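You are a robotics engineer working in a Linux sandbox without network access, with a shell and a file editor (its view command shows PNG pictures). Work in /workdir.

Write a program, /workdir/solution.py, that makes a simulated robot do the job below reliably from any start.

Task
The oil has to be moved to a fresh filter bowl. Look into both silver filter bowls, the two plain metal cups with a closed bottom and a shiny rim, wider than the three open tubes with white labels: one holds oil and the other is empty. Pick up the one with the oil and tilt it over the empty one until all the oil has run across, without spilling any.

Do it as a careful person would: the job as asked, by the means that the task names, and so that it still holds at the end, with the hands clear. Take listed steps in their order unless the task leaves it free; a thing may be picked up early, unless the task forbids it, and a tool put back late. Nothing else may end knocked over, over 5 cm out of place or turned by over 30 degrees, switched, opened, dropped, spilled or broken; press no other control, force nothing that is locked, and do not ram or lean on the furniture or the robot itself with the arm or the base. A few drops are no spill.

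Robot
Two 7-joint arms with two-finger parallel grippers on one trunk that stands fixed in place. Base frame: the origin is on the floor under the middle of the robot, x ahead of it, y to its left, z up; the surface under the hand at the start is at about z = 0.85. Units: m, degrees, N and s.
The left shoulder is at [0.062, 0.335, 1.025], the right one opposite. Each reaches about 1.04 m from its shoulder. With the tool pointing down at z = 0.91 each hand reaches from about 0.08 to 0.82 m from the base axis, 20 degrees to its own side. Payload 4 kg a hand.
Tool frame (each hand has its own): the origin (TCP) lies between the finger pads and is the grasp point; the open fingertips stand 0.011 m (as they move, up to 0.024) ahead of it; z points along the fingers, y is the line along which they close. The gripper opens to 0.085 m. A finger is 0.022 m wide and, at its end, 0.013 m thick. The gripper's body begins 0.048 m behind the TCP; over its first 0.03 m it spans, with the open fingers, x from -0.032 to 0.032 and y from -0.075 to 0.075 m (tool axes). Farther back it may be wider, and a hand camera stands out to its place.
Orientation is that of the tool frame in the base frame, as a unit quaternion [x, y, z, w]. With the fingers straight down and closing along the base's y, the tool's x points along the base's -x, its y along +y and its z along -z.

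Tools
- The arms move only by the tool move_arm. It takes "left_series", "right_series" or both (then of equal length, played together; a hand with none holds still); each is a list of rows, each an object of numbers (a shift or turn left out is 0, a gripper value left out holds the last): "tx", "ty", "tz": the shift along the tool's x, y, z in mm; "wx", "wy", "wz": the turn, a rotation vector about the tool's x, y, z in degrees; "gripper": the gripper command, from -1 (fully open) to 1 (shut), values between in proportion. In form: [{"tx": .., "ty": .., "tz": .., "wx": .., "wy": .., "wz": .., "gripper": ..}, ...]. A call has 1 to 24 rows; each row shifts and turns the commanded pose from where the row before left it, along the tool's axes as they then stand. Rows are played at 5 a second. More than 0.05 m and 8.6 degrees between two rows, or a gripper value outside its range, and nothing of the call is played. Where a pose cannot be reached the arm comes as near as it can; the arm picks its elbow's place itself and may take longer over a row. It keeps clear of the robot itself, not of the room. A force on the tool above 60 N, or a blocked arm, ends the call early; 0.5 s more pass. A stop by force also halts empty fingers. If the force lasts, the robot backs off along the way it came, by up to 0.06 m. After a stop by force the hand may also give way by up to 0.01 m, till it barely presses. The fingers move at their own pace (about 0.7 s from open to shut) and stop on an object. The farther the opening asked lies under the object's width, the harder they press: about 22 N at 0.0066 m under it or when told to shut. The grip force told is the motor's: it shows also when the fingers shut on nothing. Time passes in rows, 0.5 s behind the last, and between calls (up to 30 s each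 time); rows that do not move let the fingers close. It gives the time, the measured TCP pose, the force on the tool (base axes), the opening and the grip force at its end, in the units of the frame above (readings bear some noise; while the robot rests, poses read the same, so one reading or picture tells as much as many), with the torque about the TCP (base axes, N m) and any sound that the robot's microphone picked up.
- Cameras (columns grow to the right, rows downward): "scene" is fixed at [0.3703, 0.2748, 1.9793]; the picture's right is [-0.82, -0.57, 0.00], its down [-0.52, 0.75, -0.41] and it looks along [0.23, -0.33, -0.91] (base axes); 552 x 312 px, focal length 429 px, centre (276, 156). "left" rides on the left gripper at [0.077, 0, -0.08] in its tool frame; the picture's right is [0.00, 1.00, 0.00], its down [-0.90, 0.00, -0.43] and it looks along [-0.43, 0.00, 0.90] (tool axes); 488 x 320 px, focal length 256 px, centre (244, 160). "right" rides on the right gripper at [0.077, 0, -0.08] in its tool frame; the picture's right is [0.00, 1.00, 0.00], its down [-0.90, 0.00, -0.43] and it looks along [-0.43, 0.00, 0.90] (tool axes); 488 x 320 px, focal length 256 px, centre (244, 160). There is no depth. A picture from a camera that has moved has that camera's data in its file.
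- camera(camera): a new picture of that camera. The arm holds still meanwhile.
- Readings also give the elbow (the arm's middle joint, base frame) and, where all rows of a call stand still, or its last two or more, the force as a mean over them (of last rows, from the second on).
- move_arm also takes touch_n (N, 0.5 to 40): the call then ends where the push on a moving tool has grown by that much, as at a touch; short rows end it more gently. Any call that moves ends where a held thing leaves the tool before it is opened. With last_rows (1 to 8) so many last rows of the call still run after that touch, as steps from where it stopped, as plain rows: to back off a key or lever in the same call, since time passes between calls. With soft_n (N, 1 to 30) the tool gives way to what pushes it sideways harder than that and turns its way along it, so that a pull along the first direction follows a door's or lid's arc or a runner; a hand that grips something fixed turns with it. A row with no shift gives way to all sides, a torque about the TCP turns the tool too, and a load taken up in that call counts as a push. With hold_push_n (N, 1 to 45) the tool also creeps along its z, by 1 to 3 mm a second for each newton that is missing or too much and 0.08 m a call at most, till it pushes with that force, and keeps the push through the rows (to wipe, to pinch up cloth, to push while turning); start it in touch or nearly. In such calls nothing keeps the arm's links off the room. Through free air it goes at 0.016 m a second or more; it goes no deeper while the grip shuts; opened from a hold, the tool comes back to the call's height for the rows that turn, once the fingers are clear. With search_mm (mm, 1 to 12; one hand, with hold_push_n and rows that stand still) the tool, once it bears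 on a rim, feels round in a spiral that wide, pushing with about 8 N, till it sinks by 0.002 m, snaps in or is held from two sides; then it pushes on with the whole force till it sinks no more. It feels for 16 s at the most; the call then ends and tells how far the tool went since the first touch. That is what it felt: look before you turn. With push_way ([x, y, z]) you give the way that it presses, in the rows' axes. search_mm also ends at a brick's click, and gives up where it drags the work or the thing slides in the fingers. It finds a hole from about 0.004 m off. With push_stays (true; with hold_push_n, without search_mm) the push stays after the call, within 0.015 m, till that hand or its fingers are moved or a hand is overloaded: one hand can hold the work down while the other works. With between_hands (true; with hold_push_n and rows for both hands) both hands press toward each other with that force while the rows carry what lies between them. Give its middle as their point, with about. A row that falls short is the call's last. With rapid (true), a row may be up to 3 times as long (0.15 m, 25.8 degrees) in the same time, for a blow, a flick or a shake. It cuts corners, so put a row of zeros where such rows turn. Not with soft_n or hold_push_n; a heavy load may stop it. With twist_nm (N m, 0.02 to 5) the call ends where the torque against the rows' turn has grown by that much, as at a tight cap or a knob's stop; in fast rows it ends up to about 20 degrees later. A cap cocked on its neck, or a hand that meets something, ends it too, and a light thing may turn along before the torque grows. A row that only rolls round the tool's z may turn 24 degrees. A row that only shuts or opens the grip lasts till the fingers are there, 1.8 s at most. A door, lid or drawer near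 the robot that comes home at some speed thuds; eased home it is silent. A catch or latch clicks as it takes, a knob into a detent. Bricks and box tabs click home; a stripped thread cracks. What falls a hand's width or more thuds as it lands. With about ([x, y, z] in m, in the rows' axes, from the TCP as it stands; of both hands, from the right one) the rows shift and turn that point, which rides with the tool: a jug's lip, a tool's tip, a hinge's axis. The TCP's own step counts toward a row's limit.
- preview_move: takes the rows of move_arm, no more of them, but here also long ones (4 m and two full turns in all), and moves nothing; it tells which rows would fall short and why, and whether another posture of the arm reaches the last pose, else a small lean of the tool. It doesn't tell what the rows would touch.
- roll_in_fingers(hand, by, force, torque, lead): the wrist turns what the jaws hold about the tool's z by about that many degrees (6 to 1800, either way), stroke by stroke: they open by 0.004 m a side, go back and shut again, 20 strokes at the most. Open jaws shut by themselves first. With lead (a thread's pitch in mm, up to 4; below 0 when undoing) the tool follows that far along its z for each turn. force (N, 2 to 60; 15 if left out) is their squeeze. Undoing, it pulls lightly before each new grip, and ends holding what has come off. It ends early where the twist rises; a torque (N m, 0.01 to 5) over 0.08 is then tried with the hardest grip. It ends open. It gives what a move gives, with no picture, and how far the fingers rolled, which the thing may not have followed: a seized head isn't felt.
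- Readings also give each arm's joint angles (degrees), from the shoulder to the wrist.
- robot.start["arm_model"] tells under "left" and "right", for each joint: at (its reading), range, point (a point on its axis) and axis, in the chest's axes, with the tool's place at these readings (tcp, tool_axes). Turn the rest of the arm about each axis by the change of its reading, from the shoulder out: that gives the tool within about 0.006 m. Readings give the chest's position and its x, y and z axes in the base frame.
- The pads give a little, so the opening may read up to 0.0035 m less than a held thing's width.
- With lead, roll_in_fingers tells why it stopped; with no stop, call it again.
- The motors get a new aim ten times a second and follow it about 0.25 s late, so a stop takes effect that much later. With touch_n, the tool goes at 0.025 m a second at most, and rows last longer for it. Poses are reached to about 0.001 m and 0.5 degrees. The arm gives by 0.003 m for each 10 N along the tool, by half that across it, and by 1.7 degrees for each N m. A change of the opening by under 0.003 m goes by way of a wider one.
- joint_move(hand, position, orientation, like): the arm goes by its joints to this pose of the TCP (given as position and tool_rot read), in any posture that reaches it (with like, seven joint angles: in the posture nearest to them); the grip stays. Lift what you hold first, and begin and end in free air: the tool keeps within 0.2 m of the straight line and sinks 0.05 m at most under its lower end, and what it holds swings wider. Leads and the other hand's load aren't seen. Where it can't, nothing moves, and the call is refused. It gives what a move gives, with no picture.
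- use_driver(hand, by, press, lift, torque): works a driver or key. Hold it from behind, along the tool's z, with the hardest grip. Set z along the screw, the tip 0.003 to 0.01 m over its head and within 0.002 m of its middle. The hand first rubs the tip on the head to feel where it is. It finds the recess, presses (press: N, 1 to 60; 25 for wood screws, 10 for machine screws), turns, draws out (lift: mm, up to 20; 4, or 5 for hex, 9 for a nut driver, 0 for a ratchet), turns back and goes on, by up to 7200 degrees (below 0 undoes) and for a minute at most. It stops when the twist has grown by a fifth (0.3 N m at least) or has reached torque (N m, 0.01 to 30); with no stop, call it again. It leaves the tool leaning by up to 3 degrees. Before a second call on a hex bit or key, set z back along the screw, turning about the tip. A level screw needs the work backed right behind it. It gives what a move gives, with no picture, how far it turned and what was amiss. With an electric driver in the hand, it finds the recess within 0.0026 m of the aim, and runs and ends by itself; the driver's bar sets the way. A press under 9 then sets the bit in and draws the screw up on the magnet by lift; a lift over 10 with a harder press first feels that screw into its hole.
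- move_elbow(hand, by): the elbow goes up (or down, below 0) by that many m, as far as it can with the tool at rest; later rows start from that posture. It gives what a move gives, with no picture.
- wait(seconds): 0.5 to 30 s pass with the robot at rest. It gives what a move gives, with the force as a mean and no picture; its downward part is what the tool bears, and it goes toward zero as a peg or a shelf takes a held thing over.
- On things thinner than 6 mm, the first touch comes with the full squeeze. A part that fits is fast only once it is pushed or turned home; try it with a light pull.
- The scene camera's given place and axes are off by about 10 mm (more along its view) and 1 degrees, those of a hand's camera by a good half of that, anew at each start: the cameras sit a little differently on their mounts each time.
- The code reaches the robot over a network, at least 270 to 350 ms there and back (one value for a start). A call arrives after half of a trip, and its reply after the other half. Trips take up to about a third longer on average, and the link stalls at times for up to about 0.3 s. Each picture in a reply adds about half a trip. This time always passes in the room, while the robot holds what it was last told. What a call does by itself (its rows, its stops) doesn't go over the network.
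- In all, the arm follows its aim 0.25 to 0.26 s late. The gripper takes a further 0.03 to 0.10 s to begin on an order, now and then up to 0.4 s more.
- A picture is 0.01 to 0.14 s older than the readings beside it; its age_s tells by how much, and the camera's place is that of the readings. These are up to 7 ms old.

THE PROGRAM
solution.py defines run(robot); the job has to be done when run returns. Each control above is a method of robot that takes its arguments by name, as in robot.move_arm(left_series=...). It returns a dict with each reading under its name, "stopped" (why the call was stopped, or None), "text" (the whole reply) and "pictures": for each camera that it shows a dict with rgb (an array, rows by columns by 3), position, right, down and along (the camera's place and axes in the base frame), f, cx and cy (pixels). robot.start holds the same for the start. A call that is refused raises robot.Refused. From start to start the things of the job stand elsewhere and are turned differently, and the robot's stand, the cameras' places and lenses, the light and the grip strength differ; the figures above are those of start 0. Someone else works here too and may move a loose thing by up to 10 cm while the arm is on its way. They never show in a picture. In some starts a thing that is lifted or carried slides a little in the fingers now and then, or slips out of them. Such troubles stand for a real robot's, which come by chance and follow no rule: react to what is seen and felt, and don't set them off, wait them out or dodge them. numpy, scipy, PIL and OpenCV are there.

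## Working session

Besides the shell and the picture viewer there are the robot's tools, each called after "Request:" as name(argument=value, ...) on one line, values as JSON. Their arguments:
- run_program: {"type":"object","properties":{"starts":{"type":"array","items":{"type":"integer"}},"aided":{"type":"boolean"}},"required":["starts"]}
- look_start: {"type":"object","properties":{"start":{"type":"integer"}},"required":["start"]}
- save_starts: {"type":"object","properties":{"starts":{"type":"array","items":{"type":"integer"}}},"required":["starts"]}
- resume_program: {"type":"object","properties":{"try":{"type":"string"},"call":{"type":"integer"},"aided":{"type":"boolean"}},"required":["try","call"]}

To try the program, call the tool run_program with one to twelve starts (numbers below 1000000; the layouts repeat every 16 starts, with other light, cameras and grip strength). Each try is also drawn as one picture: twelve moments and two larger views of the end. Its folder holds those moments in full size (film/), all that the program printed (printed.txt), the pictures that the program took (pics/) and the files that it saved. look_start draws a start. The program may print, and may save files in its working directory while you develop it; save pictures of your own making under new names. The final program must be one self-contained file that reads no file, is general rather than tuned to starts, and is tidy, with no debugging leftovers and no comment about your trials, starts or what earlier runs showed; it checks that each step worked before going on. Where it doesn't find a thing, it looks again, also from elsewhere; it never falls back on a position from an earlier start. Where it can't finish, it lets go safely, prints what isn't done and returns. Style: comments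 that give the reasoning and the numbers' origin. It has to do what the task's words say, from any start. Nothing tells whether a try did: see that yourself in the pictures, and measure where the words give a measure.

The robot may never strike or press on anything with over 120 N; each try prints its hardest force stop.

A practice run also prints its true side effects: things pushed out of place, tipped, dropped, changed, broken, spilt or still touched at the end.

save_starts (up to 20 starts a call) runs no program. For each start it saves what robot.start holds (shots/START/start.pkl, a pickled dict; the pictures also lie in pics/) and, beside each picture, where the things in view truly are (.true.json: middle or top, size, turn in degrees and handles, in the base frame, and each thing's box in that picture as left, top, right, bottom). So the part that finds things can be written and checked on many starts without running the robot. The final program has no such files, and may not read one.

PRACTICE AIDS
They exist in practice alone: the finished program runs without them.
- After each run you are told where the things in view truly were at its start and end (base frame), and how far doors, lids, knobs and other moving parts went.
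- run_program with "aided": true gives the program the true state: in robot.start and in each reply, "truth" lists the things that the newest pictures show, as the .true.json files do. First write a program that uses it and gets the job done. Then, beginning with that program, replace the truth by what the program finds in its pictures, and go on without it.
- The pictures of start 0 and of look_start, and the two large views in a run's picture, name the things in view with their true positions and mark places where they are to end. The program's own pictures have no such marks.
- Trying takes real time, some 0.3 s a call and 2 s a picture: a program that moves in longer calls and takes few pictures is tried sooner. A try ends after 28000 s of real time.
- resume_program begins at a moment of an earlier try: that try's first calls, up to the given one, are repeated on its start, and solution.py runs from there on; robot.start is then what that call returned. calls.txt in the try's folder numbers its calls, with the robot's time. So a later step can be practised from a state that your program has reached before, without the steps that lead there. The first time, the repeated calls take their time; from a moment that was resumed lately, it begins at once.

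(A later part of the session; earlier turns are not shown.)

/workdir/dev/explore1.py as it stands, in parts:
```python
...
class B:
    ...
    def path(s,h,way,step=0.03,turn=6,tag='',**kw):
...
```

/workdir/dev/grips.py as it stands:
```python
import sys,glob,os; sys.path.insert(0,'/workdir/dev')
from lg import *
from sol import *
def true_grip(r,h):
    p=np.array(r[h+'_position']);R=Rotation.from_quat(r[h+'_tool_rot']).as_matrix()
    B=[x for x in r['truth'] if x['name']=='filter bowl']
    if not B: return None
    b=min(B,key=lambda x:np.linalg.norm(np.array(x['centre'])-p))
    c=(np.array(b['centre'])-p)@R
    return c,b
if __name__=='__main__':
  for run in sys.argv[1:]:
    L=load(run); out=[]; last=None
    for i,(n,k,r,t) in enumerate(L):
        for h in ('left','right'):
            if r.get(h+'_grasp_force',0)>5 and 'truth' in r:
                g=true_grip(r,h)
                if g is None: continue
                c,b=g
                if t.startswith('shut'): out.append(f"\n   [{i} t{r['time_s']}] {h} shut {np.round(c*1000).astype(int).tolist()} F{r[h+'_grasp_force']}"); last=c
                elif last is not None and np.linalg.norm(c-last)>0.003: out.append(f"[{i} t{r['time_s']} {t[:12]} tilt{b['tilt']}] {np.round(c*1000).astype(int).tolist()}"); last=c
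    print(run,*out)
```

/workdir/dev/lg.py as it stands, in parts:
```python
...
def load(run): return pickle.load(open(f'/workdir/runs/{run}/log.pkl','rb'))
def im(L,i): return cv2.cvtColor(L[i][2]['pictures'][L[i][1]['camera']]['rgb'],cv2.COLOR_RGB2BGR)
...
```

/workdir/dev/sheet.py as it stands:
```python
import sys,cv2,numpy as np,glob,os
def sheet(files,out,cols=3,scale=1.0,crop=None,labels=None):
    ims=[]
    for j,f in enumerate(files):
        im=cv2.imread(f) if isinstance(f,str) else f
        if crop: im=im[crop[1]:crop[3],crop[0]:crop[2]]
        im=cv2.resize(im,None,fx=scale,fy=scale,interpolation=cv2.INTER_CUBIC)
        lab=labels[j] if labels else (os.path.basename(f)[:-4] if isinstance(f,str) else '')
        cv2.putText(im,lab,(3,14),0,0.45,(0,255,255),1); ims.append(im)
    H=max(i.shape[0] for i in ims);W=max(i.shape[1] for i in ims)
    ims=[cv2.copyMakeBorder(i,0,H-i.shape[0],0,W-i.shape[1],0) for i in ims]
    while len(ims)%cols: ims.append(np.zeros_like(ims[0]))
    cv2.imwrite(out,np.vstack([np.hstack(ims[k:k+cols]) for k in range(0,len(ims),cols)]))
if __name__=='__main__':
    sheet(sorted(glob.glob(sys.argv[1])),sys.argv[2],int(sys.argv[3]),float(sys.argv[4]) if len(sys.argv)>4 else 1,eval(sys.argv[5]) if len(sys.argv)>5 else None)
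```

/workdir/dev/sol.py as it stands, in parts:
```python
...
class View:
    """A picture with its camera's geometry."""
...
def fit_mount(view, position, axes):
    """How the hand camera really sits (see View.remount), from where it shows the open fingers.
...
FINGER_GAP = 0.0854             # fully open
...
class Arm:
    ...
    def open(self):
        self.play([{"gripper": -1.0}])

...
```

```bash
cd /workdir && sed -n 421,1000p dev/p2_job.py
```

```text
    def choose_arm(self):
        options = []
        for arm in self.arms:
            grasp = choose_grasp(arm, self.source, self.target)
            pour = grasp and choose_pour(arm, PLANNED_GRIP, self.source, grasp[1], self.target)
            if pour:
                # An arm that pours away from its own side need not reach past the target, among
                # whatever stands there, and leaves the other arm a free view of it.
                options.append((pour[2] != arm.outward, grasp[0] + pour[0], arm))
        if not options:
            raise Disturbed("no arm can both grasp the oil bowl and tilt it over the other")
        return min(options, key=lambda option: option[:2])[2]

    def watch_target(self, watcher):
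        """Follow the target in the picture of the arm that hovers over it.  False if it is not there."""
        taken = self.source if self.holder is None else self.held_rim()
        places = [place for place in self.spot(watcher.look(), self.target) if apart(place, taken) > 0.06]
        if places and apart(places[0], self.target) > 0.008:    # less is this far view's own error
            self.target = places[0]
        return bool(places)

    def check_target(self, watcher):
        if not (self.watch_target(watcher) or self.watch_target(watcher)):
            raise Disturbed("the bowl to be filled is not where it was")

    def pick_up(self, arm):
        watcher = self.other(arm)
        if apart(arm.pose[0], self.source) > 0.15:
            self.hover(arm, self.source)
        self.hover(watcher, self.target)
        arm.go([arm.look_pose(self.source, LOW)])
        self.check_target(watcher)
        places = [p for p in self.spot(arm.look(), self.source) if apart(p, self.target) > 0.06]
        if not places:
            raise Disturbed("the oil bowl is not where it was")
        self.source = places[0]
        grasp = choose_grasp(arm, self.source, self.target)
        if grasp is None:
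            raise Disturbed("the oil bowl cannot be grasped where it stands")

        # Down to just before the bowl, and measure it once more from there.  The wrist passes
        # through its straight position on the way, which is smooth only in the arm's own plane.
        arm.raise_elbow()
        azimuth = self.azimuth = grasp[1]
        before = self.source - STAND_OFF * heading(azimuth)
        arm.go([arm.drawn_in(tool_pose(PLANNED_GRIP, before + 0.13 * UP, arm.azimuth_to(before))),
                arm.drawn_in(tool_pose(PLANNED_GRIP, before + 0.13 * UP, azimuth)),
                tool_pose(PLANNED_GRIP, before + STAND_ABOVE * UP, azimuth)], speed=0.1)
        place, support = fit_rim(arm.look(), self.source, 0.008)
        if support < SURE_RIM:
            raise Disturbed("the oil bowl moved while the hand came down")
        self.source = place
        arm.go([tool_pose(PLANNED_GRIP, place - 0.06 * heading(azimuth), azimuth)], speed=0.05)
        self.take(arm, place)
        self.keep_hold()

    def take(self, arm, place):
        """Bring the open fingers round the bowl that stands at place, and shut them."""
        arm.go([tool_pose(PLANNED_GRIP, place, self.azimuth)], within=0.002, speed=0.05)
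        arm.shut()
        self.holder, self.grip = arm, PLANNED_GRIP
        if self.home is None and arm.holds_bowl():
            self.home = place

    # ----- holding

    def held_rim(self):
        position, axes = self.holder.pose
        return position + axes @ bowl_in_tool(self.grip)[1]

    def held_axes(self):
        """The turn of the held bowl from standing upright."""
        return self.holder.pose[1] @ facing(0.0, self.grip.pitch).T

    def under_bowl(self):
        """The place that the held bowl would have if it were set straight down."""
        return np.append(self.held_rim()[:2], RIM_Z)

    def measure_grip(self):
        """Follow the bowl's slides in the fingers.  Returns the picture, or None if it does not show the bowl."""
        arm = self.holder
        if not arm.holds_bowl():
            raise Disturbed("the bowl is not in the fingers")
        view = arm.look()
        grip, support = fit_grip(view, *arm.pose, self.grip)
        if support < SURE_RIM:
            return None
        # Less than this is the measurement's own scatter.
        if np.linalg.norm(np.subtract(grip, self.grip)[:3]) > 0.002 or abs(grip.pitch - self.grip.pitch) > 2.5:
            self.grip = grip
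        return view

    def check_grip(self):
        view = self.measure_grip() or self.measure_grip()
        if view is None:
            raise Disturbed("the bowl does not show in the fingers as it should")
        return view

    def slid(self):
        """How far the bowl is from the planned grip; a degree of swing counts as 2 mm."""
        off = np.subtract(self.grip, PLANNED_GRIP)
        return max(np.linalg.norm(off[:3]), 0.002 * abs(off[3]))

    def sits_well(self, slide):
        """Whether the bowl has slid by less than that, and the fingers press (22 N when all is well)."""
        return self.slid() < slide and self.holder.reading("grasp_force") > 8

    def keep_hold(self):
        """See that the upright bowl sits well in the fingers, and lift it if it is too low.

        A grip that has given would lose the bowl on the next move, so the bowl is then stood
        on the bench right where it is, and taken anew.
        """
        arm = self.holder
        for _ in range(5):
            self.check_grip()
            carried = self.under_bowl() + lift_at(arm, self.under_bowl()) * UP
            if self.sits_well(FIRM_SLIDE) and self.held_rim()[2] < carried[2] - 0.008:
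                arm.glide([tool_pose(self.grip, carried, self.azimuth)], speed=0.05)
                self.check_grip()
            if self.sits_well(FIRM_SLIDE):
                return
            print(f"gripping anew: the bowl has slid by {self.slid():.3f} m")
            self.stand()
            arm.open()
            self.take(arm, self.under_bowl())
        raise Disturbed("the bowl keeps sliding in the fingers")

    def lower(self):
        """Lower the upright bowl till something takes it: a change of 4 N, about its weight when full."""
        self.holder.glide([tool_pose(self.grip, self.under_bowl() - 0.012 * UP, self.azimuth)], speed=0.015, touch_n=4.0)

    def stand(self):
        self.lower()
        self.check_grip()
        if abs(self.held_rim()[2] - RIM_Z) > 0.006:
            raise Disturbed("the bowl does not come to stand on the bench")

    # ----- carrying

    def carry_toward(self, end, end_azimuth, longest):
        """Carry the upright bowl toward end by one of equal stages, none longer than longest.

        It goes low, unless it is high already or the target is in the way.
        """
        arm, start, start_azimuth, grip = self.holder, self.under_bowl(), self.azimuth, self.grip
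        share = 1 / np.ceil(max(apart(start, end), 0.001) / longest)
        way, swing = share * (end - start), share * (end_azimuth - start_azimuth)
        over = (self.held_rim()[2] > RIM_Z + BOWL_HEIGHT
                or carry_gap(start, start_azimuth, start + way, start_azimuth + swing, self.target) < 0.004)
        path = []
        for part, high in [(part, over) for part in np.linspace(0, 1, 5)] + [(1, False)]:
            place = start + part * way
            lift = OVER_RIMS if high else lift_at(arm, place)
            path.append(tool_pose(grip, place + lift * UP, start_azimuth + part * swing))
        # 1.5 N is less than the empty bowl weighs, so the move ends if the bowl slips onto the bench.
        # Where it only skims the bench, its whole weight and its friction may come and go.
        skims = min(self.held_rim()[2] - RIM_Z, lift_at(arm, start + way)) < LIFT / 2
        stopped = arm.glide(path, speed=0.05, spin=15.0, touch_n=8.0 if skims else 1.5)
        self.azimuth = bearing(arm.pose[1][:, 2])
        self.keep_hold()
        if stopped and self.grip is grip and apart(start, self.under_bowl()) < 0.01:
            raise Disturbed(f"something is in the bowl's way: {stopped}")
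        arm.raise_elbow()

    def is_at(self, end, azimuth):
        """Near enough that the next move can take up the rest."""
        return apart(self.under_bowl(), end) < 0.015 and abs(azimuth - self.azimuth) < 7

    def bring_to_target(self):
        """Carry the bowl to beside the target.  Returns the side to pour to."""
        arm = self.holder
        for _ in range(MOST_STAGES):
            self.check_target(self.other(arm))
            here = self.under_bowl()
            pour = choose_pour(arm, self.grip, here, self.azimuth, self.target)
            if pour is None:
                raise Disturbed("the bowl to be filled is out of reach")
            _, azimuth, side = pour
            end = station(self.target, azimuth, side)
            if self.is_at(end, azimuth):
                return side
            # The bowls must not meet (0.073 apart) if the target is moved 0.1 this way after the look.
            self.carry_toward(end, azimuth, np.clip(apart(here, self.target) - 0.185, 0.045, STAGE))
        raise Disturbed("the bowl to be filled does not stay put")

    # ----- pouring

    def tilt_to(self, tilt, spin):
        azimuth, side, start = self.pouring
        path = pour_poses(self.grip, self.target, azimuth, side, np.linspace(start, tilt, int(abs(tilt - start) / 3) + 2))
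        position, axes = self.holder.pose
        position[2] = max(position[2], path[0][0][2])       # after a slide: up first, then across
        try:
            # A change of 6 N, more than the full bowl weighs, means that something is in the way.
            self.holder.go([(position, axes)] + path, within=0.003, speed=0.05, spin=spin, touch_n=6.0)
        finally:
            self.pouring = azimuth, side, np.degrees(np.arccos(np.clip(self.held_axes()[2, 2], -1, 1)))

    def check_aim(self):
        """Measure the grip and the target's rim, both in one picture of the pouring hand."""
        view = self.check_grip()
        if not self.sits_well(MOST_SLIDE):
            raise Disturbed("the bowl has slid too far in the fingers")
        radial, _ = ring(24)
        hull = np.vstack([(RIM_OUTER + 0.002) * radial + height * UP for height in (0.001, -0.05)])
        view.hide(self.held_rim() + hull @ self.held_axes().T)
        if self.pouring[2] > 70 or not shown_outline(view, self.target):
            return      # too little of the rim shows past the bowl and the stream
        place, support = fit_rim(view, self.target, 0.012)
        if support < SURE_RIM:
            self.tilt_back(high=True)
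            self.watch_target(self.other(self.holder))
            raise Disturbed("the bowl to be filled is not under the lip")
        if apart(place, self.target) > 0.0015:
            self.target = place

    def pour(self, side):
        arm = self.holder
        self.pouring = self.azimuth, side, 0.0
        self.tilt_to(READY_TILT, 15.0)
        arm.raise_elbow()
        full = arm.load()
        # Slowly while most of the oil runs, so that the stream stays thin and short.
        for tilt, spin in ((55, 6.0), (66, 4.0), (77, 4.0), (88, 4.0), (102, 6.0), (LAST_TILT, 10.0)):
            self.check_aim()
            self.tilt_to(tilt, spin)
        empty = arm.load(5.0)       # and the film on the wall has time to drain
        print(f"poured {full - empty:.1f} N of oil")
        self.tilt_back()

    def tilt_back(self, high=False):
        """Right the bowl, the lip over the target until it cannot drip; with high, above all rims."""
        arm = self.holder
        if self.pouring[2] > READY_TILT + 5:
            self.measure_grip()
            self.tilt_to(READY_TILT, 20.0)
        self.measure_grip()
        if high:
            azimuth, side, _ = self.pouring
            upright = tool_pose(self.grip, station(self.target, azimuth, side) + OVER_RIMS * UP, azimuth)
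            position, axes = arm.pose
            arm.go([(np.append(position[:2], upright[0][2]), axes), upright], speed=0.06, spin=20.0)
        else:
            self.tilt_to(0.0, 20.0)
        self.pouring = None

    # ----- putting down

    def put_back(self):
        """Stand the bowl at its home, or where it is if the target has come too near that; let go."""
        self.keep_hold()
        self.holder.raise_elbow()
        grasp = choose_grasp(self.holder, self.home, self.target)
        for _ in range(MOST_STAGES):
            if grasp is None or self.is_at(self.home, grasp[1]):
                break
            self.carry_toward(self.home, grasp[1], STAGE)
        self.stand()
        self.let_go()

    def let_go(self):
        arm, self.source = self.holder, self.under_bowl()
        self.holder = self.pouring = None
        arm.open()
        self.back_off(arm)

    def back_off(self, arm):
        """Straight back till the fingers are clear of the bowl, then up."""
        position, axes = arm.pose
        back = position - STAND_OFF * heading(self.azimuth)
        self.azimuth = None
        above = np.append(back[:2], LOW)
        arm.glide([(back, axes), (above, axes), (above, facing(arm.azimuth_to(above), PLANNED_GRIP.pitch))], speed=0.08)
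        arm.raise_elbow()

    def recover(self):
        """After a disturbance: get the bowl onto the bench and the hand away from it."""
        if self.holder is None and self.azimuth is not None:
            self.back_off(min(self.arms, key=lambda arm: arm.pose[0][2]))
        for tries_left in range(4, -1, -1):
            if self.holder is None:
                return
            try:
                if not self.holder.holds_bowl():
                    self.let_go()
                elif self.pouring:
                    self.tilt_back()
                elif tries_left > 1:
                    self.put_back()
                else:
                    self.lower()
                    self.let_go()
            except Disturbed as error:
                print(f"putting down again: {error}")
        if self.holder is not None:
            raise Unfinished("the bowl cannot be brought down to the bench")

    # ----- all of it

    def do(self):
        for arm in self.arms:
            arm.park()
        for tries_left in range(6, -1, -1):
            in_source, in_target = self.survey()
            if in_source < HAS_OIL:
                if in_target < HAS_OIL:
                    raise Unfinished("no oil shows in either bowl")
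                return
            if not tries_left:
                raise Unfinished("oil is left in the first bowl")
            try:
                self.pick_up(self.choose_arm())
                self.pour(self.bring_to_target())
                self.put_back()
            except Disturbed as error:
                print(f"looking again: {error}")
                self.recover()

    def leave(self):
        """End with the bowl on the bench and both hands high above it."""
        self.recover()
        for arm in self.arms:
            arm.glide([arm.risen()])


def run(robot):
    job = Job(robot)
    troubles = (Unfinished, Disturbed, robot.Refused)
    try:
        job.do()
        print("done: the oil is in the fresh bowl, and the emptied bowl is back on the bench")
    except troubles as error:
        print(f"not done: the oil is not known to be in the fresh bowl ({error})")
    try:
        job.leave()
    except troubles as error:
        print(f"not done: the hands are not clear ({error})")
```

```bash
cd /workdir && cat runs/013_start4/printed.txt | cut -c1-220 | tail -120; ls runs/013_start4; cat dev/p3_hook.py dev/build.sh
```

```text
     rim other [ 0.519 -0.51   0.97 ] 0.17
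     scale 0.96
[43] 97.0 tilt_to<pour left [0.5998, -0.3033, 1.0282] q[81, 56, 36, 82, -51, -30, 57] F[0.9, 0.2, -3.9] w0.0704   ["left joints allow a turn about the tool's z of: [330.0, -360.0]"]
[44] 99.0 raise_elbow<pour<_run_code left [0.5998, -0.3035, 1.0281] q[65, 52, 6, 82, -50, -44, 75] F[0.2, -0.1, -4.0] w0.0704   ['left hand out of reach, approached as far as the arm can: row 1']
[45] 101.3 load<pour<_run_code left [0.5997, -0.3035, 1.0279] q[65, 52, 6, 82, -50, -44, 75] F[-0.1, -0.5, -3.1] w0.0704 [0.07, -0.03, -4.15]  
[46] cam left look<measure_grip<check_grip truth [([0.601, -0.303, 1.027], 44), ([0.559, -0.365, 0.91], 0)]
     grip [ 0.7 -0.2 59. ] 11.7 0.58
     rim err [-0.  -1.3  0. ] 0.76 slack 0.012
[47] 105.6 tilt_to<pour left [0.6025, -0.3038, 1.0308] q[68, 53, 10, 80, -56, -43, 87] F[0.9, 0.2, -3.8] w0.0704   ["left joints allow a turn about the tool's z of: [320.0, -360.0]"]
[48] cam left look<measure_grip<check_grip truth [([0.603, -0.303, 1.03], 54), ([0.559, -0.365, 0.91], 0)]
     grip [ 0.6 -0.4 59.3] 11.6 0.54
     rim err [-0.2 -1.2  0. ] 0.72 slack 0.012
[49] 110.9 tilt_to<pour left [0.6038, -0.3035, 1.0338] q[70, 54, 14, 79, -56, -44, 96] F[-0.1, 0.3, -3.2] w0.0704   ["left joints allow a turn about the tool's z of: [310.0, -360.0]"]
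[50] cam left look<measure_grip<check_grip truth [([0.605, -0.302, 1.033], 65), ([0.559, -0.365, 0.91], 0)]
     grip [ 0.9  0.3 58.8] 11.7 0.52
     rim err [-0.9 -1.   0. ] 0.69 slack 0.012
[51] 116.3 tilt_to<pour left [0.5992, -0.3064, 1.0348] q[72, 56, 16, 79, -58, -47, 106] F[1.0, 0.4, -3.0] w0.0704   ["left joints allow a turn about the tool's z of: [300.0, -360.0]"]
[52] cam left look<measure_grip<check_grip truth [([0.6, -0.305, 1.035], 77), ([0.559, -0.365, 0.91], 0)]
     grip [ 1.5  0.5 58.8] 12.0 0.51
[53] 121.3 tilt_to<pour left [0.5955, -0.3095, 1.0324] q[74, 58, 19, 78, -57, -48, 113] F[-0.1, 0.2, -3.0] w0.0704   ["left joints allow a turn about the tool's z of: [290.0, -360.0]"]
[54] cam left look<measure_grip<check_grip truth [([0.596, -0.308, 1.032], 87), ([0.559, -0.365, 0.91], 0)]
     grip [ 0.3 -0.6 60.1] 11.7 0.51
[55] 126.1 tilt_to<pour left [0.5891, -0.319, 1.0456] q[77, 59, 23, 77, -58, -49, 125] F[0.2, 0.8, -2.6] w0.0704   ["left joints allow a turn about the tool's z of: [280.0, -360.0]"]
[56] cam left look<measure_grip<check_grip truth [([0.59, -0.318, 1.046], 102), ([0.559, -0.365, 0.91], 0)]
     grip [ 0.4 -0.7 59.9] 11.6 0.45
[57] 130.8 tilt_to<pour left [0.5786, -0.3377, 1.0624] q[80, 61, 29, 75, -58, -48, 144] F[-0.3, 0.5, -2.7] w0.0704   ["left joints allow a turn about the tool's z of: [260.0, -360.0]"]
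[58] 136.6 load<pour<_run_code left [0.5787, -0.3375, 1.0623] q[80, 61, 29, 75, -58, -48, 144] F[-0.1, -0.8, -2.8] w0.0704 [0.0, 0.01, -2.39]  
poured 1.8 N of oil
[59] cam left look<measure_grip<tilt_back truth [([0.58, -0.336, 1.063], 125), ([0.559, -0.365, 0.91], 0)]
     grip [ 0.3 -0.3 60.4] 11.4 0.46
[60] 142.8 tilt_to<tilt_back<pour left [0.6, -0.3039, 1.0311] q[66, 52, 8, 80, -54, -42, 79] F[-0.2, 0.0, -1.5] w0.0696   ["left joints allow a turn about the tool's z of: [330.0, -360.0]"]
[61] cam left look<measure_grip<tilt_back truth [([0.589, -0.309, 1.041], 45), ([0.559, -0.365, 0.91], 0)]
     grip [ 7.6  2.4 73. ] 13.3 0.38
[62] 149.7 tilt_to<tilt_back<pour left [0.6209, -0.2616, 0.9237] q[46, 58, -12, 90, -26, -49, 24] F[0.3, 0.2, -2.6] w0.0696   ["left joints allow a turn about the tool's z of: [330.0, -320.0]"]
[63] cam left look<measure_grip<check_grip truth [([0.616, -0.258, 0.933], 2), ([0.559, -0.365, 0.91], 0)]
     grip [19.   0.6 67.2] 8.8 0.42
gripping anew: the bowl has slid by 0.018 m
[64] 154.0 lower<stand<keep_hold left [0.6242, -0.264, 0.9008] q[46, 63, -12, 89, -22, -56, 21] F[0.1, -0.6, -1.8] w0.0696  stopped in row 13 (left hand): the force on the tool changed by as much as was asked; the comman
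[65] cam left look<measure_grip<check_grip truth [([0.618, -0.26, 0.91], 0), ([0.559, -0.365, 0.91], 0)]
     grip [20.   1.2 66.7] 8.4 0.42
[66] 156.0 open<keep_hold<put_back left [0.6241, -0.2642, 0.9015] q[46, 62, -12, 89, -22, -56, 21] F[0.1, 0.2, -0.3] w0.0855 [0.27, -0.02, -0.93]  ["left joints allow a turn about the tool's z of: [320.0, -300.0]"]
[67] 157.6 take<keep_hold<put_back left [0.6374, -0.2725, 0.9096] q[46, 62, -12, 86, -22, -52, 22] F[-0.6, 0.3, -1.0] w0.0855   ["left joints allow a turn about the tool's z of: [330.0, -310.0]"]
[68] 159.5 shut<take<keep_hold left [0.6376, -0.2727, 0.9098] q[46, 62, -12, 86, -22, -53, 21] F[-0.6, -1.5, 2.8] w0.07 [-0.46, -0.29, 0.86]  ["left joints allow a turn about the tool's z of: [330.0, -310.0]"]
[69] cam left look<measure_grip<check_grip truth [([0.629, -0.267, 0.911], 2), ([0.559, -0.365, 0.91], 0)]
     grip [15.8  1.3 59. ] 2.9 0.44
gripping anew: the bowl has slid by 0.014 m
[70] 161.8 lower<stand<keep_hold left [0.6394, -0.2717, 0.9092] q[46, 63, -12, 86, -21, -54, 21] F[0.1, -0.5, 1.8] w0.07  stopped in row 3 (left hand): the force on the tool changed by as much as was asked; the commanded
[71] cam left look<measure_grip<check_grip truth [([0.631, -0.266, 0.911], 1), ([0.559, -0.365, 0.91], 0)]
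     grip [16.   1.  59.3] 3.0 0.47
[72] 163.9 open<keep_hold<put_back left [0.6377, -0.273, 0.9091] q[46, 63, -12, 86, -22, -54, 21] F[0.1, 0.0, 1.3] w0.0853 [-0.05, 0.26, 0.02]  ["left joints allow a turn about the tool's z of: [320.0, -310.0]"]
[73] 165.5 take<keep_hold<put_back left [0.6534, -0.2817, 0.9106] q[46, 63, -11, 82, -23, -49, 23] F[-0.2, -0.4, -0.5] w0.0853   ["left joints allow a turn about the tool's z of: [330.0, -310.0]"]
[74] 167.2 shut<take<keep_hold left [0.6534, -0.2825, 0.9113] q[46, 63, -11, 82, -23, -49, 23] F[-0.1, 0.4, 1.7] w0.0701 [-0.12, 0.33, 0.66]  ["left joints allow a turn about the tool's z of: [330.0, -310.0]"]
[75] cam left look<measure_grip<check_grip truth [([0.646, -0.277, 0.91], 0), ([0.559, -0.365, 0.91], 0)]
     grip [15.3  3.1 57.7] 1.9 0.47
gripping anew: the bowl has slid by 0.016 m
[76] 169.6 lower<stand<keep_hold left [0.6542, -0.2836, 0.9109] q[46, 64, -11, 81, -21, -52, 22] F[1.3, -0.6, 0.2] w0.0701  stopped in row 4 (left hand): the force on the tool changed by as much as was asked; the command
[77] cam left look<measure_grip<check_grip truth [([0.646, -0.278, 0.91], 0), ([0.559, -0.365, 0.91], 0)]
     grip [15.7  2.2 57.5] 1.8 0.47
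[78] 171.7 open<keep_hold<put_back left [0.6542, -0.2826, 0.9109] q[46, 65, -11, 82, -20, -54, 21] F[0.2, -0.7, 0.7] w0.0852 [-0.27, 0.04, 0.02]  ["left joints allow a turn about the tool's z of: [320.0, -310.0]"]
[79] 173.3 take<keep_hold<put_back left [0.6695, -0.2893, 0.9095] q[45, 65, -11, 78, -23, -47, 23] F[-0.5, 1.3, -0.1] w0.0852   ["left joints allow a turn about the tool's z of: [350.0, -320.0]"]
[80] 175.2 shut<take<keep_hold left [0.6697, -0.2902, 0.9098] q[45, 65, -11, 78, -23, -46, 23] F[-0.1, 0.8, -0.4] w0.0697 [-0.34, 0.0, 0.14]  ["left joints allow a turn about the tool's z of: [350.0, -320.0]"]
[81] cam left look<measure_grip<check_grip truth [([0.662, -0.285, 0.91], 0), ([0.559, -0.365, 0.91], 0)]
     grip [15.   1.7 58.8] 2.9 0.46
gripping anew: the bowl has slid by 0.014 m
[82] 177.8 lower<stand<keep_hold left [0.6702, -0.2904, 0.9097] q[45, 65, -10, 77, -22, -48, 23] F[-0.1, 0.8, 1.9] w0.0697  stopped in row 3 (left hand): the force on the tool changed by as much as was asked; the command
[83] cam left look<measure_grip<check_grip truth [([0.663, -0.285, 0.91], 0), ([0.559, -0.365, 0.91], 0)]
     grip [19.  -0.  58.3] 2.7 0.49
[84] 179.9 open<keep_hold<put_back left [0.6698, -0.2901, 0.9092] q[45, 65, -11, 78, -22, -48, 23] F[-0.1, -0.4, -0.2] w0.0851 [0.1, 0.1, 0.31]  ["left joints allow a turn about the tool's z of: [330.0, -310.0]"]
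[85] 181.7 take<keep_hold<put_back left [0.6883, -0.3014, 0.9106] q[45, 67, -10, 72, -23, -43, 24] F[-0.7, 0.3, -1.0] w0.0851   ["left joints allow a turn about the tool's z of: [360.0, -330.0]"]
[86] 183.4 shut<take<keep_hold left [0.6879, -0.3016, 0.9104] q[45, 66, -10, 72, -24, -43, 24] F[-0.3, -0.8, -0.5] w0.0699 [-0.09, -0.01, -0.3]  ["left joints allow a turn about the tool's z of: [360.0, -330.0]"]
[87] cam left look<measure_grip<check_grip truth [([0.68, -0.296, 0.91], 0), ([0.559, -0.365, 0.91], 0)]
     grip [17.3  1.4 58. ] 2.7 0.47
gripping anew: the bowl has slid by 0.015 m
[88] 185.9 lower<stand<keep_hold left [0.6901, -0.3034, 0.9107] q[45, 68, -10, 72, -21, -47, 23] F[-1.0, 0.0, 1.6] w0.0699  stopped in row 5 (left hand): the force on the tool changed by as much as was asked; the command
[89] cam left look<measure_grip<check_grip truth [([0.682, -0.298, 0.91], 0), ([0.559, -0.365, 0.91], 0)]
     grip [17.8  0.2 57.5] 2.0 0.48
[90] 188.1 open<keep_hold<put_back left [0.6901, -0.3034, 0.9104] q[45, 68, -10, 72, -21, -46, 23] F[0.0, 0.7, 0.2] w0.0851 [-0.11, 0.2, -0.2]  ["left joints allow a turn about the tool's z of: [360.0, -320.0]"]
[91] 189.7 take<keep_hold<put_back left [0.7059, -0.3123, 0.9164] q[45, 68, -9, 67, -25, -39, 26] F[-5.2, 3.4, 5.8] w0.0851   ["left joints allow a turn about the tool's z of: [360.0, -330.0]"]
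[92] 191.2 take<keep_hold<put_back left [0.7063, -0.3125, 0.9163] q[46, 68, -9, 67, -25, -38, 26] F[-7.1, 5.4, 10.7] w0.0851   ["left joints allow a turn about the tool's z of: [360.0, -330.0]"]
looking again: the left arm fell short by 0.006 m
[93] 192.2 open<let_go<recover left [0.7062, -0.3126, 0.9161] q[46, 68, -9, 67, -25, -38, 26] F[-6.9, 3.9, 10.4] w0.0851 [-6.59, 4.59, 10.8]  ["left joints allow a turn about the tool's z of: [360.0, -330.0]"]
[94] 196.6 back_off<let_go<recover left [0.6458, -0.2707, 1.0482] q[35, 48, -19, 86, -7, -32, 19] F[-0.5, 0.5, 1.2] w0.0851   ["left joints allow a turn about the tool's z of: [350.0, -350.0]"]
[95] 198.1 raise_elbow<back_off<let_go left [0.6463, -0.2704, 1.0477] q[39, 47, -10, 86, -3, -32, 10] F[0.0, -0.1, -0.6] w0.0851   ['left hand out of reach, approached as far as the arm can: row 1']
[96] 199.5 hover<look_into<look_into_both right [0.369, -0.3513, 1.2106] q[19, -32, 7, 113, 18, 56, -20] F[-0.5, -0.1, 0.0] w0.0852   ["right joints allow a turn about the tool's z of: [250.0, -250.0]"]
[97] cam right look<look_into<look_into_both truth [([0.691, -0.303, 0.91], 0), ([0.559, -0.365, 0.91], 0)]
     rim err [ 0.7 -0.9  0. ] 0.47 slack 0.006
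     rim err [-1.7  1.6  0. ] 0.37 slack 0.006
     rim other [ 0.631 -0.232  0.97 ] 0.21
     rim other [ 0.691 -0.43   0.97 ] 0.2
     scale 0.98
[98] 203.3 look_into<look_into_both<survey right [0.4903, -0.3609, 1.0594] q[19, -9, 20, 129, 19, 15, -18] F[-0.8, 0.8, 0.7] w0.0852   ["right joints allow a turn about the tool's z of: [250.0, -250.0]"]
[99] cam right look<look_into<look_into_both truth [([0.691, -0.303, 0.91], 0), ([0.559, -0.365, 0.91], 0)]
     rim err [ 1.6 -1.6  0. ] 0.55 slack 0.006
     rim err [-0.9  1.3  0. ] 0.43 slack 0.006
     rim other [ 0.628 -0.211  0.97 ] 0.18
     rim other [ 0.688 -0.427  0.97 ] 0.22
     scale 1.0
     oil 0.43
[100] 206.9 park<hover<look_into left [0.6315, -0.2557, 1.2107] q[47, 47, 9, 22, -9, 67, 2] F[0.4, 0.4, -1.3] w0.0851   ["left joints allow a turn about the tool's z of: [180.0, -180.0]"]
[101] 211.5 park<hover<look_into left [0.3739, 0.5524, 1.2603] q[-33, -13, 2, 89, 0, 70, 0] F[0.7, -0.1, 0.2] w0.0851   
[102] 213.9 hover<look_into<look_into_both right [0.5365, -0.3263, 1.2097] q[29, -9, 23, 101, 9, 43, -8] F[0.5, -0.4, 0.1] w0.0852   ["right joints allow a turn about the tool's z of: [180.0, -230.0]"]
[103] 215.0 raise_elbow<hover<look_into right [0.5361, -0.3262, 1.2101] q[29, -9, 23, 101, 9, 43, -8] F[-0.2, -1.2, 0.3] w0.0852   ['right hand out of reach, approached as far as the arm can: row 1']
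[104] cam right look<look_into<look_into_both truth [([0.691, -0.303, 0.91], 0), ([0.559, -0.365, 0.91], 0)]
     rim err [-0.4 -0.9  0. ] 0.5 slack 0.006
     rim err [ 2.3 -3.9  0. ] 0.44 slack 0.006
     rim other [ 0.843 -0.172  0.97 ] 0.21
     rim other [ 0.716 -0.428  0.97 ] 0.17
     scale 0.98
[105] 218.1 look_into<look_into_both<survey right [0.6209, -0.3072, 1.06] q[21, 10, 22, 112, -20, 15, 19] F[-0.2, -0.3, 0.3] w0.0852   ["right joints allow a turn about the tool's z of: [240.0, -240.0]"]
[106] cam right look<look_into<look_into_both truth [([0.691, -0.303, 0.91], 0), ([0.559, -0.365, 0.91], 0)]
     rim err [-0.  -0.2  0. ] 0.55 slack 0.006
     rim other [ 0.838 -0.189  0.97 ] 0.27
     rim other [ 0.721 -0.414  0.97 ] 0.19
     rim err [ 1.9 -1.9  0. ] 0.57 slack 0.006
     scale 1.0
     oil 0.0
done: the oil is in the fresh bowl, and the emptied bowl is back on the bench
[107] 220.5 leave<_run_code<_run_module_as_main left [0.3742, 0.5518, 1.2602] q[-33, -20, 1, 99, 1, 56, -1] F[-0.1, 0.0, -0.3] w0.0851   ["left joints allow a turn about the tool's z of: [230.0, -230.0]"]
[108] 222.5 leave<_run_code<_run_module_as_main right [0.6196, -0.3068, 1.2102] q[28, 3, 28, 90, -4, 42, 4] F[0.2, -0.1, -0.3] w0.0852   ["right joints allow a turn about the tool's z of: [180.0, -170.0]"]
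                                                                                                                                                                                                                            
calls.txt
film
film.png
log.pkl
pics
printed.txt
solution.py


# ======== development wrapper ========
import pickle as _pk, inspect as _ins, time as _tm
_run = run
_S = dict(truth=[], log=[], override=OVERRIDE, t=0)
class _Proxy:
    def __init__(s, r): s.r = r; s.start = r.start; s.Refused = r.Refused; _S['log'].append(('start', {}, r.start, ''))
    def __getattr__(s, n):
        f = getattr(s.r, n)
        def g(**k):
            st = [x.function for x in _ins.stack(0)[1:9] if x.function not in ('run', 'do', 'g', 'play', 'glide', 'go', '<module>')]
            r = f(**k); tag = '<'.join(st[:3])
            if 'truth' in r: _S['truth'] = r['truth']
            _S['log'].append((n, k, r, tag))
            if 'time_s' in r: _S['t'] = r['time_s']
            if n != 'camera':
                h = 'right' if ('right_series' in k or k.get('hand') == 'right') else 'left'
                extra = [l for l in r['text'].split('\n') if not l.startswith(('left_', 'right_', 'chest', 'time_s'))]
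                print(f"[{len(_S['log'])-1}] {r['time_s']} {tag} {h} {r[h+'_position']} q{np.round(r[h+'_joint angles']).astype(int).tolist()} F{r[h+'_ft_force']} w{r[h+'_gripper_width']}", r.get(h + '_mean force', ''), r['stopped'] or '', extra or '')
            b = [(t['centre'], t['tilt']) for t in _S['truth'] if t['name'] == 'filter bowl']
            if n == 'camera' and b: print(f"[{len(_S['log'])-1}] cam {k['camera']} {tag} truth", b)
            return r
        return g
def _near(p):
    b = [np.array(t['centre']) + [0, 0, .06] for t in _S['truth'] if t['name'] == 'filter bowl']
    return min(b, key=lambda c: apart(c, p)) if b else None
_fr, _fg, _rs, _os, _fm = fit_rim, fit_grip, rim_scale, oil_share, fit_mount
def fit_rim(view, guess, slack=0.003):
    p, s = _fr(view, guess, slack); c = _near(guess)
    if c is None: print('     rim', p.round(4), round(s, 2), 'slack', slack)
    elif apart(c, guess) < 0.02:
        print('     rim err', ((p - c) * 1000).round(1), round(s, 2), 'slack', slack)
        if _S['override'] and abs(c[2] - RIM_Z) < 0.005 and (s < SURE_RIM or apart(p, c) > 0.005): print('     OVERRIDE'); return np.append(c[:2], RIM_Z), 1.0
    else: print('     rim other', p.round(3), round(s, 2))
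    return p, s
def fit_grip(view, position, axes, guess):
    g, s = _fg(view, position, axes, guess); print('     grip', (np.array(g[:3]) * 1000).round(1), round(g.pitch, 1), round(s, 2)); return g, s
def rim_scale(view, place):
    r = _rs(view, place); print('     scale', round(r, 2)); return r
def oil_share(view, place):
    r = _os(view, place); print('     oil', round(r, 2)); return r
def fit_mount(view, position, axes):
    m, s = _fm(view, position, axes); print('     mount', (m[:3] * 1000).round(1), m[3].round(2), round(s, 2)); return m, s
def run(robot):
    try: _run(_Proxy(robot))
    finally: _pk.dump(_S['log'], open('log.pkl', 'wb'))
    print(' ' * 3000)
#!/bin/bash
cd /workdir
case $1 in
final) cat dev/p1_vision.py dev/p2_job.py > solution.py;;
aid) (cat dev/p1_vision.py dev/p2_job.py; sed 's/=OVERRIDE/=True/' dev/p3_hook.py) > solution.py;;
*) (cat dev/p1_vision.py dev/p2_job.py; sed 's/=OVERRIDE/=False/' dev/p3_hook.py) > solution.py;;
esac
cat dev/p1_vision.py dev/p2_job.py > dev/sol.py
python3 -c "import solution"
```

```bash
cd /workdir && cat dev/feel.py; cat dev/lg.py; cat dev/res.sh dev/show.sh; python3 dev/feel.py runs/013_start4 2>&1 | tail -80
```

```text
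import sys; sys.path.insert(0,'/workdir/dev')
from grips import *
for run in sys.argv[1:]:
    L=load(run); print('==',run); held=False; last=None; F0=None
    for i,(n,k,r,t) in enumerate(L):
        if 'left_grasp_force' not in r: continue
        if t.startswith('shut'): held=True; F0=r['left_grasp_force']; last=None
        if t.startswith('open'): held=False
        if not held: continue
        g=true_grip(r,'left') if 'truth' in r else None
        c=g[0] if g else np.zeros(3)
        odd = last is None or np.linalg.norm(c-last)>0.0025 or abs(r['left_grasp_force']-F0)>2 or r['stopped']
        if odd: print(i,r['time_s'],t[:28],'w',r['left_gripper_width'],'F',r['left_grasp_force'],'ft',r['left_ft_force'],np.round(c*1000).astype(int),'z',g and g[1]['centre'][2],'tilt',g and g[1]['tilt'],(r['stopped'] or '')[:60]); last=c
import pickle,numpy as np,sys,cv2
sys.path.insert(0,'/workdir/dev')
from sheet import sheet
def load(run): return pickle.load(open(f'/workdir/runs/{run}/log.pkl','rb'))
def im(L,i): return cv2.cvtColor(L[i][2]['pictures'][L[i][1]['camera']]['rgb'],cv2.COLOR_RGB2BGR)
def moves(L):
    last={}
    for i,(n,k,r,t) in enumerate(L):
        for x in r.get('truth',[]):
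            if x['name'] in('filter bowl','metal sleeve','nut') or 'centre' not in x: continue
            c=np.array(x['centre'])
            if x['name'] in last and np.linalg.norm(c-last[x['name']])>0.003: print(i,t,x['name'],last[x['name']],'->',c)
            last[x['name']]=c
for d in /workdir/runs/$1*; do echo "$(basename $d): $(grep -E '^(looking|putting|gripping|poured|done|not done|Traceback)' $d/printed.txt | sed -E 's/: the oil is in.*//; s/: stopped in row.*//; s/the bowl has //' | cut -c1-80 | tr '\n' '|')"; done
grep -v '^ *$' runs/$1/printed.txt | sed -E "s/\[\"(left|right) joints allow a turn about the tool's z of: [^\"]*\"\]//; s/<_run_code//; s/<_run_module_as_main//; s/; the commanded pose.*//" | grep -v -E "${2:-mount|scale|rim other}" | cut -c1-230
Traceback (most recent call last):
  File "/workdir/dev/feel.py", line 4, in <module>
    L=load(run); print('==',run); held=False; last=None; F0=None
  File "/workdir/dev/lg.py", line 4, in load
    def load(run): return pickle.load(open(f'/workdir/runs/{run}/log.pkl','rb'))
                                      ~~~~^^^^^^^^^^^^^^^^^^^^^^^^^^^^^^^^^^^^^
FileNotFoundError: [Errno 2] No such file or directory: '/workdir/runs/runs/013_start4/log.pkl'
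```

```bash
cd /workdir && python3 dev/feel.py 013_start4; cat dev/grips.py; cat dev/sheet.py
```

```text
== 013_start4
25 63.9 shut<take<pick_up w 0.0711 F 22.7 ft [0.2, 0.0, -0.2] [0 0 2] z 0.91 tilt 0 
43 97.0 tilt_to<pour w 0.0704 F 20.4 ft [0.9, 0.2, -3.9] [-2  0  1] z 1.027 tilt 44 
44 99.0 raise_elbow<pour<_run_code w 0.0704 F 20.6 ft [0.2, -0.1, -4.0] [-1  0  1] z 1.027 tilt 44 
49 110.9 tilt_to<pour w 0.0704 F 20.0 ft [-0.1, 0.3, -3.2] [-2  0  1] z 1.033 tilt 65 
51 116.3 tilt_to<pour w 0.0704 F 20.5 ft [1.0, 0.4, -3.0] [-2  0  0] z 1.034 tilt 77 
53 121.3 tilt_to<pour w 0.0704 F 20.6 ft [-0.1, 0.2, -3.0] [-2  0  1] z 1.032 tilt 87 
55 126.1 tilt_to<pour w 0.0704 F 20.1 ft [0.2, 0.8, -2.6] [-1  0  0] z 1.046 tilt 102 
57 130.8 tilt_to<pour w 0.0704 F 20.6 ft [-0.3, 0.5, -2.7] [-3  0  1] z 1.064 tilt 125 
58 136.6 load<pour<_run_code w 0.0704 F 20.3 ft [-0.1, -0.8, -2.8] [-2  1  1] z 1.063 tilt 125 
60 142.8 tilt_to<tilt_back<pour w 0.0696 F 19.0 ft [-0.2, 0.0, -1.5] [13  0 -8] z 1.041 tilt 45 
62 149.7 tilt_to<tilt_back<pour w 0.0696 F 18.8 ft [0.3, 0.2, -2.6] [ 8  0 -8] z 0.933 tilt 2 
64 154.0 lower<stand<keep_hold w 0.0696 F 19.1 ft [0.1, -0.6, -1.8] [ 8  0 -9] z 0.91 tilt 0 stopped in row 13 (left hand): the force on the tool changed
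68 159.5 shut<take<keep_hold w 0.07 F 22.6 ft [-0.6, -1.5, 2.8] [  0   0 -10] z 0.911 tilt 2 
70 161.8 lower<stand<keep_hold w 0.07 F 22.7 ft [0.1, -0.5, 1.8] [  0   0 -10] z 0.911 tilt 1 stopped in row 3 (left hand): the force on the tool changed 
74 167.2 shut<take<keep_hold w 0.0701 F 22.6 ft [-0.1, 0.4, 1.7] [-3  0 -9] z 0.91 tilt 0 
76 169.6 lower<stand<keep_hold w 0.0701 F 22.8 ft [1.3, -0.6, 0.2] [ -2   0 -10] z 0.91 tilt 0 stopped in row 4 (left hand): the force on the tool changed 
80 175.2 shut<take<keep_hold w 0.0697 F 22.9 ft [-0.1, 0.8, -0.4] [-1  0 -9] z 0.91 tilt 0 
82 177.8 lower<stand<keep_hold w 0.0697 F 22.6 ft [-0.1, 0.8, 1.9] [ -1   0 -10] z 0.91 tilt 0 stopped in row 3 (left hand): the force on the tool changed 
86 183.4 shut<take<keep_hold w 0.0699 F 23.0 ft [-0.3, -0.8, -0.5] [-2  0 -9] z 0.91 tilt 0 
88 185.9 lower<stand<keep_hold w 0.0699 F 22.9 ft [-1.0, 0.0, 1.6] [ -2   0 -10] z 0.91 tilt 0 stopped in row 5 (left hand): the force on the tool changed 
import sys,glob,os; sys.path.insert(0,'/workdir/dev')
from lg import *
from sol import *
def true_grip(r,h):
    p=np.array(r[h+'_position']);R=Rotation.from_quat(r[h+'_tool_rot']).as_matrix()
    B=[x for x in r['truth'] if x['name']=='filter bowl']
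    if not B: return None
    b=min(B,key=lambda x:np.linalg.norm(np.array(x['centre'])-p))
    c=(np.array(b['centre'])-p)@R
    return c,b
if __name__=='__main__':
  for run in sys.argv[1:]:
    L=load(run); out=[]; last=None
    for i,(n,k,r,t) in enumerate(L):
        for h in ('left','right'):
            if r.get(h+'_grasp_force',0)>5 and 'truth' in r:
                g=true_grip(r,h)
                if g is None: continue
                c,b=g
                if t.startswith('shut'): out.append(f"\n   [{i} t{r['time_s']}] {h} shut {np.round(c*1000).astype(int).tolist()} F{r[h+'_grasp_force']}"); last=c
                elif last is not None and np.linalg.norm(c-last)>0.003: out.append(f"[{i} t{r['time_s']} {t[:12]} tilt{b['tilt']}] {np.round(c*1000).astype(int).tolist()}"); last=c
    print(run,*out)
import sys,cv2,numpy as np,glob,os
def sheet(files,out,cols=3,scale=1.0,crop=None,labels=None):
    ims=[]
    for j,f in enumerate(files):
        im=cv2.imread(f) if isinstance(f,str) else f
        if crop: im=im[crop[1]:crop[3],crop[0]:crop[2]]
        im=cv2.resize(im,None,fx=scale,fy=scale,interpolation=cv2.INTER_CUBIC)
        lab=labels[j] if labels else (os.path.basename(f)[:-4] if isinstance(f,str) else '')
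        cv2.putText(im,lab,(3,14),0,0.45,(0,255,255),1); ims.append(im)
    H=max(i.shape[0] for i in ims);W=max(i.shape[1] for i in ims)
    ims=[cv2.copyMakeBorder(i,0,H-i.shape[0],0,W-i.shape[1],0) for i in ims]
    while len(ims)%cols: ims.append(np.zeros_like(ims[0]))
    cv2.imwrite(out,np.vstack([np.hstack(ims[k:k+cols]) for k in range(0,len(ims),cols)]))
if __name__=='__main__':
    sheet(sorted(glob.glob(sys.argv[1])),sys.argv[2],int(sys.argv[3]),float(sys.argv[4]) if len(sys.argv)>4 else 1,eval(sys.argv[5]) if len(sys.argv)>5 else None)
```

```bash
cd /workdir && cat > /tmp/v.py <<'E'
import sys; sys.path.insert(0,'/workdir/dev')
from lg import *
L=load('013_start4')
idx=[26,59,61,63,65,69,75,83,89]
sheet([im(L,i) for i in idx],'/tmp/a.png',3,1.2,labels=[str(i) for i in idx])
E
python3 /tmp/v.py
```

```text
(no output)
```

View /tmp/a.png

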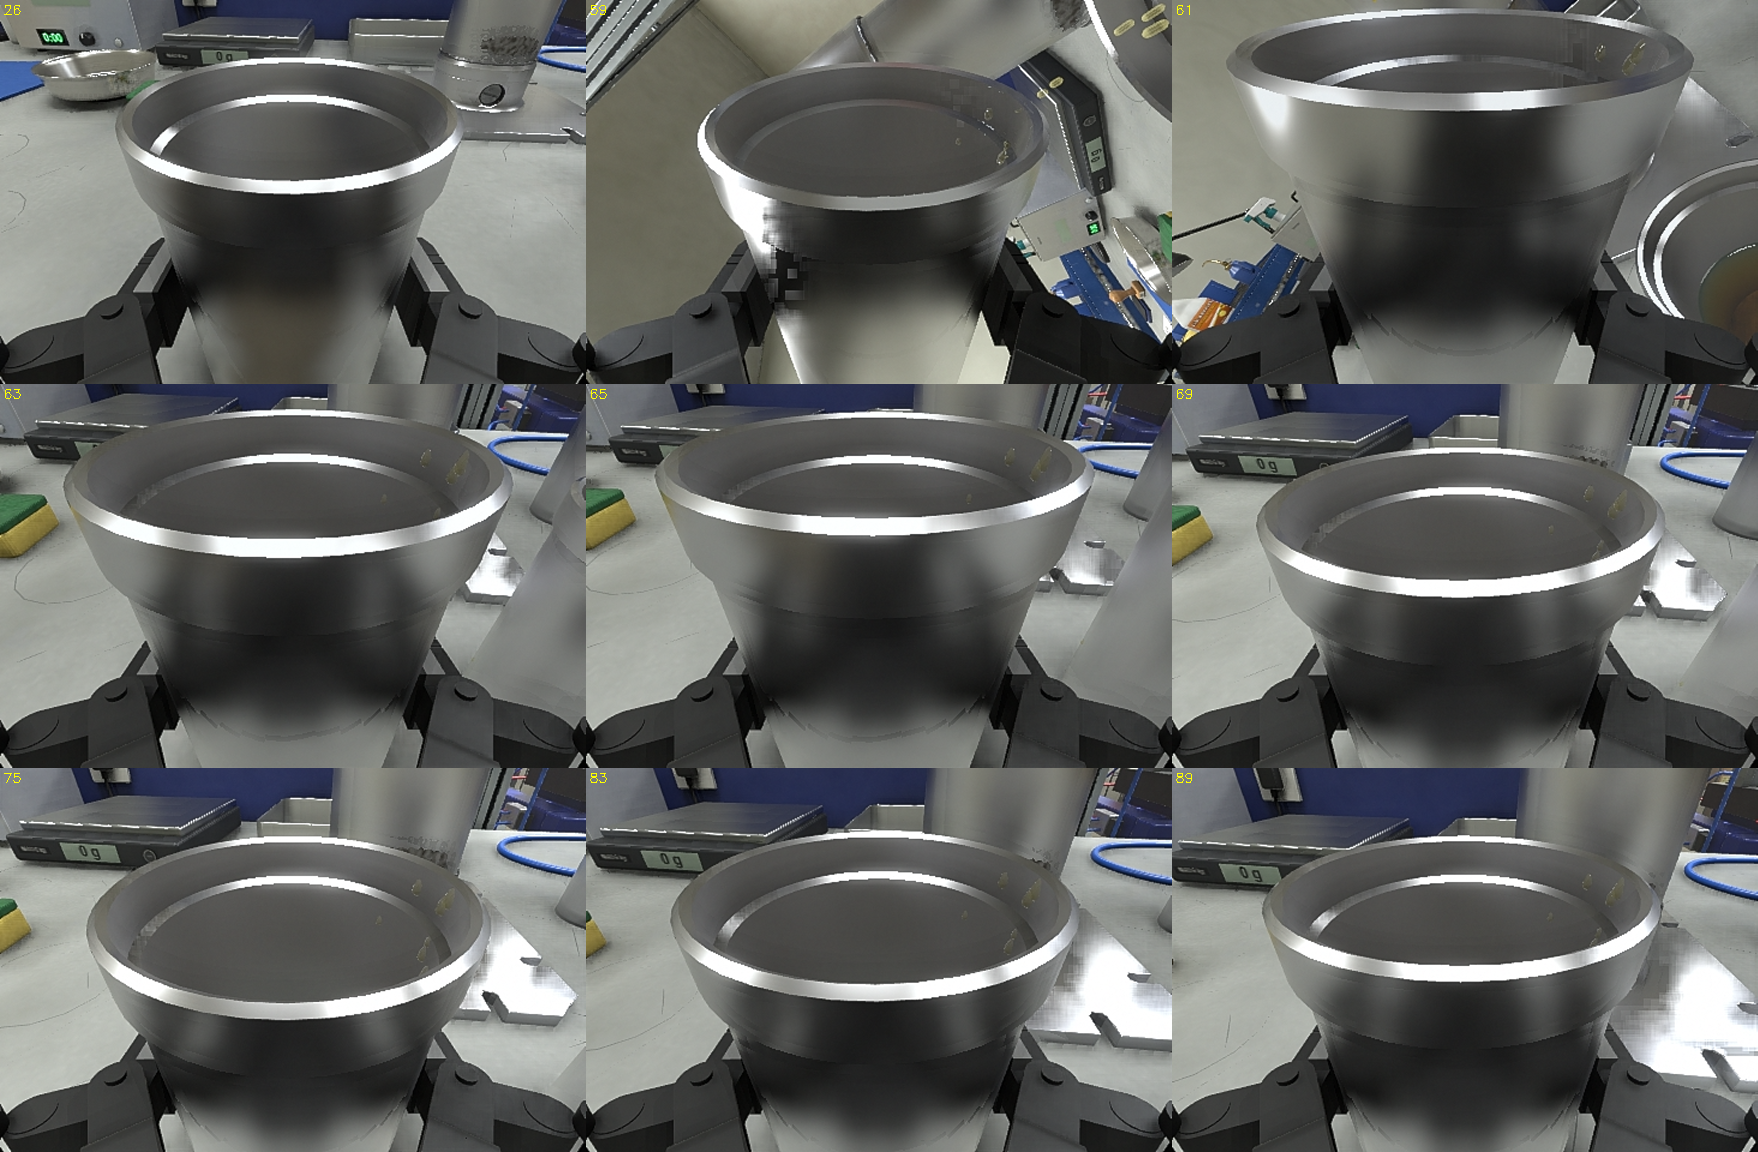

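```bash
cd /workdir && ls runs | tr '\n' ' '; cat > dev/gripset.py <<'E'
# collect all grip pictures with truth from aided runs
import sys,glob,os,pickle; sys.path.insert(0,'/workdir/dev')
from lg import *
from sol import *
out=[]
for d in sorted(glob.glob('/workdir/runs/*')):
    run=os.path.basename(d)
    if run<'008' or not os.path.exists(d+'/log.pkl'): continue
    L=load(run)
    if 'truth' not in L[0][2]: continue
    mounts=[]; fe=[]; mount=np.zeros(4); rd=dict(L[0][2]); fresh=True
    for i,(n,k,r,t) in enumerate(L):
        if n!='camera':
            rd.update(r)
            if t.startswith('shut'): fresh=True
            continue
        if k['camera']!='left': continue
        p=np.array(rd['left_position']);R=Rotation.from_quat(rd['left_tool_rot']).as_matrix(); w=rd['left_gripper_width']
        pic=r['pictures']['left']
        if w>FINGER_GAP-0.002 and len(fe)<4:
            v=View(pic); fe.append(v.edges); v.edges=np.mean(fe,0); mount,_=fit_mount(v,p,R)
        if ('measure_grip' in t or 'check_grip' in t) and 0.064<w<0.08:
            B=[x for x in r['truth'] if x['name']=='filter bowl']
            if not B: continue
            b=min(B,key=lambda x:np.linalg.norm(np.array(x['centre'])-p))
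            c=(np.array(b['centre'])-p)@R
            if np.linalg.norm(c)>0.08: continue
            out.append(dict(run=run,i=i,pic={a:pic[a] for a in ('rgb','position','right','down','along','f','cx','cy')},mount=mount,p=p,R=R,w=w,c=c,tilt=b['tilt'],fresh=fresh)); fresh=False
    print(run,len(out),flush=True)
for o in out: o['pic']['rgb']=cv2.imencode('.png',o['pic']['rgb'])[1]
pickle.dump(out,open('/workdir/dev/gripset.pkl','wb'))
E
OMP_NUM_THREADS=1 python3 dev/gripset.py | tail -3; ls -la dev/gripset.pkl
```

```text
002_start0 007_start1 007_start14 007_start4 008_start14 009_start0 009_start10 009_start11 009_start14 009_start2 009_start3 009_start4 009_start5 009_start6 009_start7 009_start8 009_start9 010_start12 010_start13 010_start15 010_start17 010_start19 010_start20 010_start21 010_start22 010_start23 010_start28 010_start29 010_start6 011_start28 012_start12 012_start14 012_start15 012_start19 012_start23 012_start30 012_start31 012_start32 012_start33 012_start34 012_start35 012_start4 013_start14 013_start15 013_start23 013_start30 013_start35 013_start36 013_start37 013_start38 013_start39 013_start4 013_start40 013_start46 013_start4 933
013_start40 950
013_start46 974
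-rw-r--r-- 1 agent agent 205233169 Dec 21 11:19 dev/gripset.pkl
```

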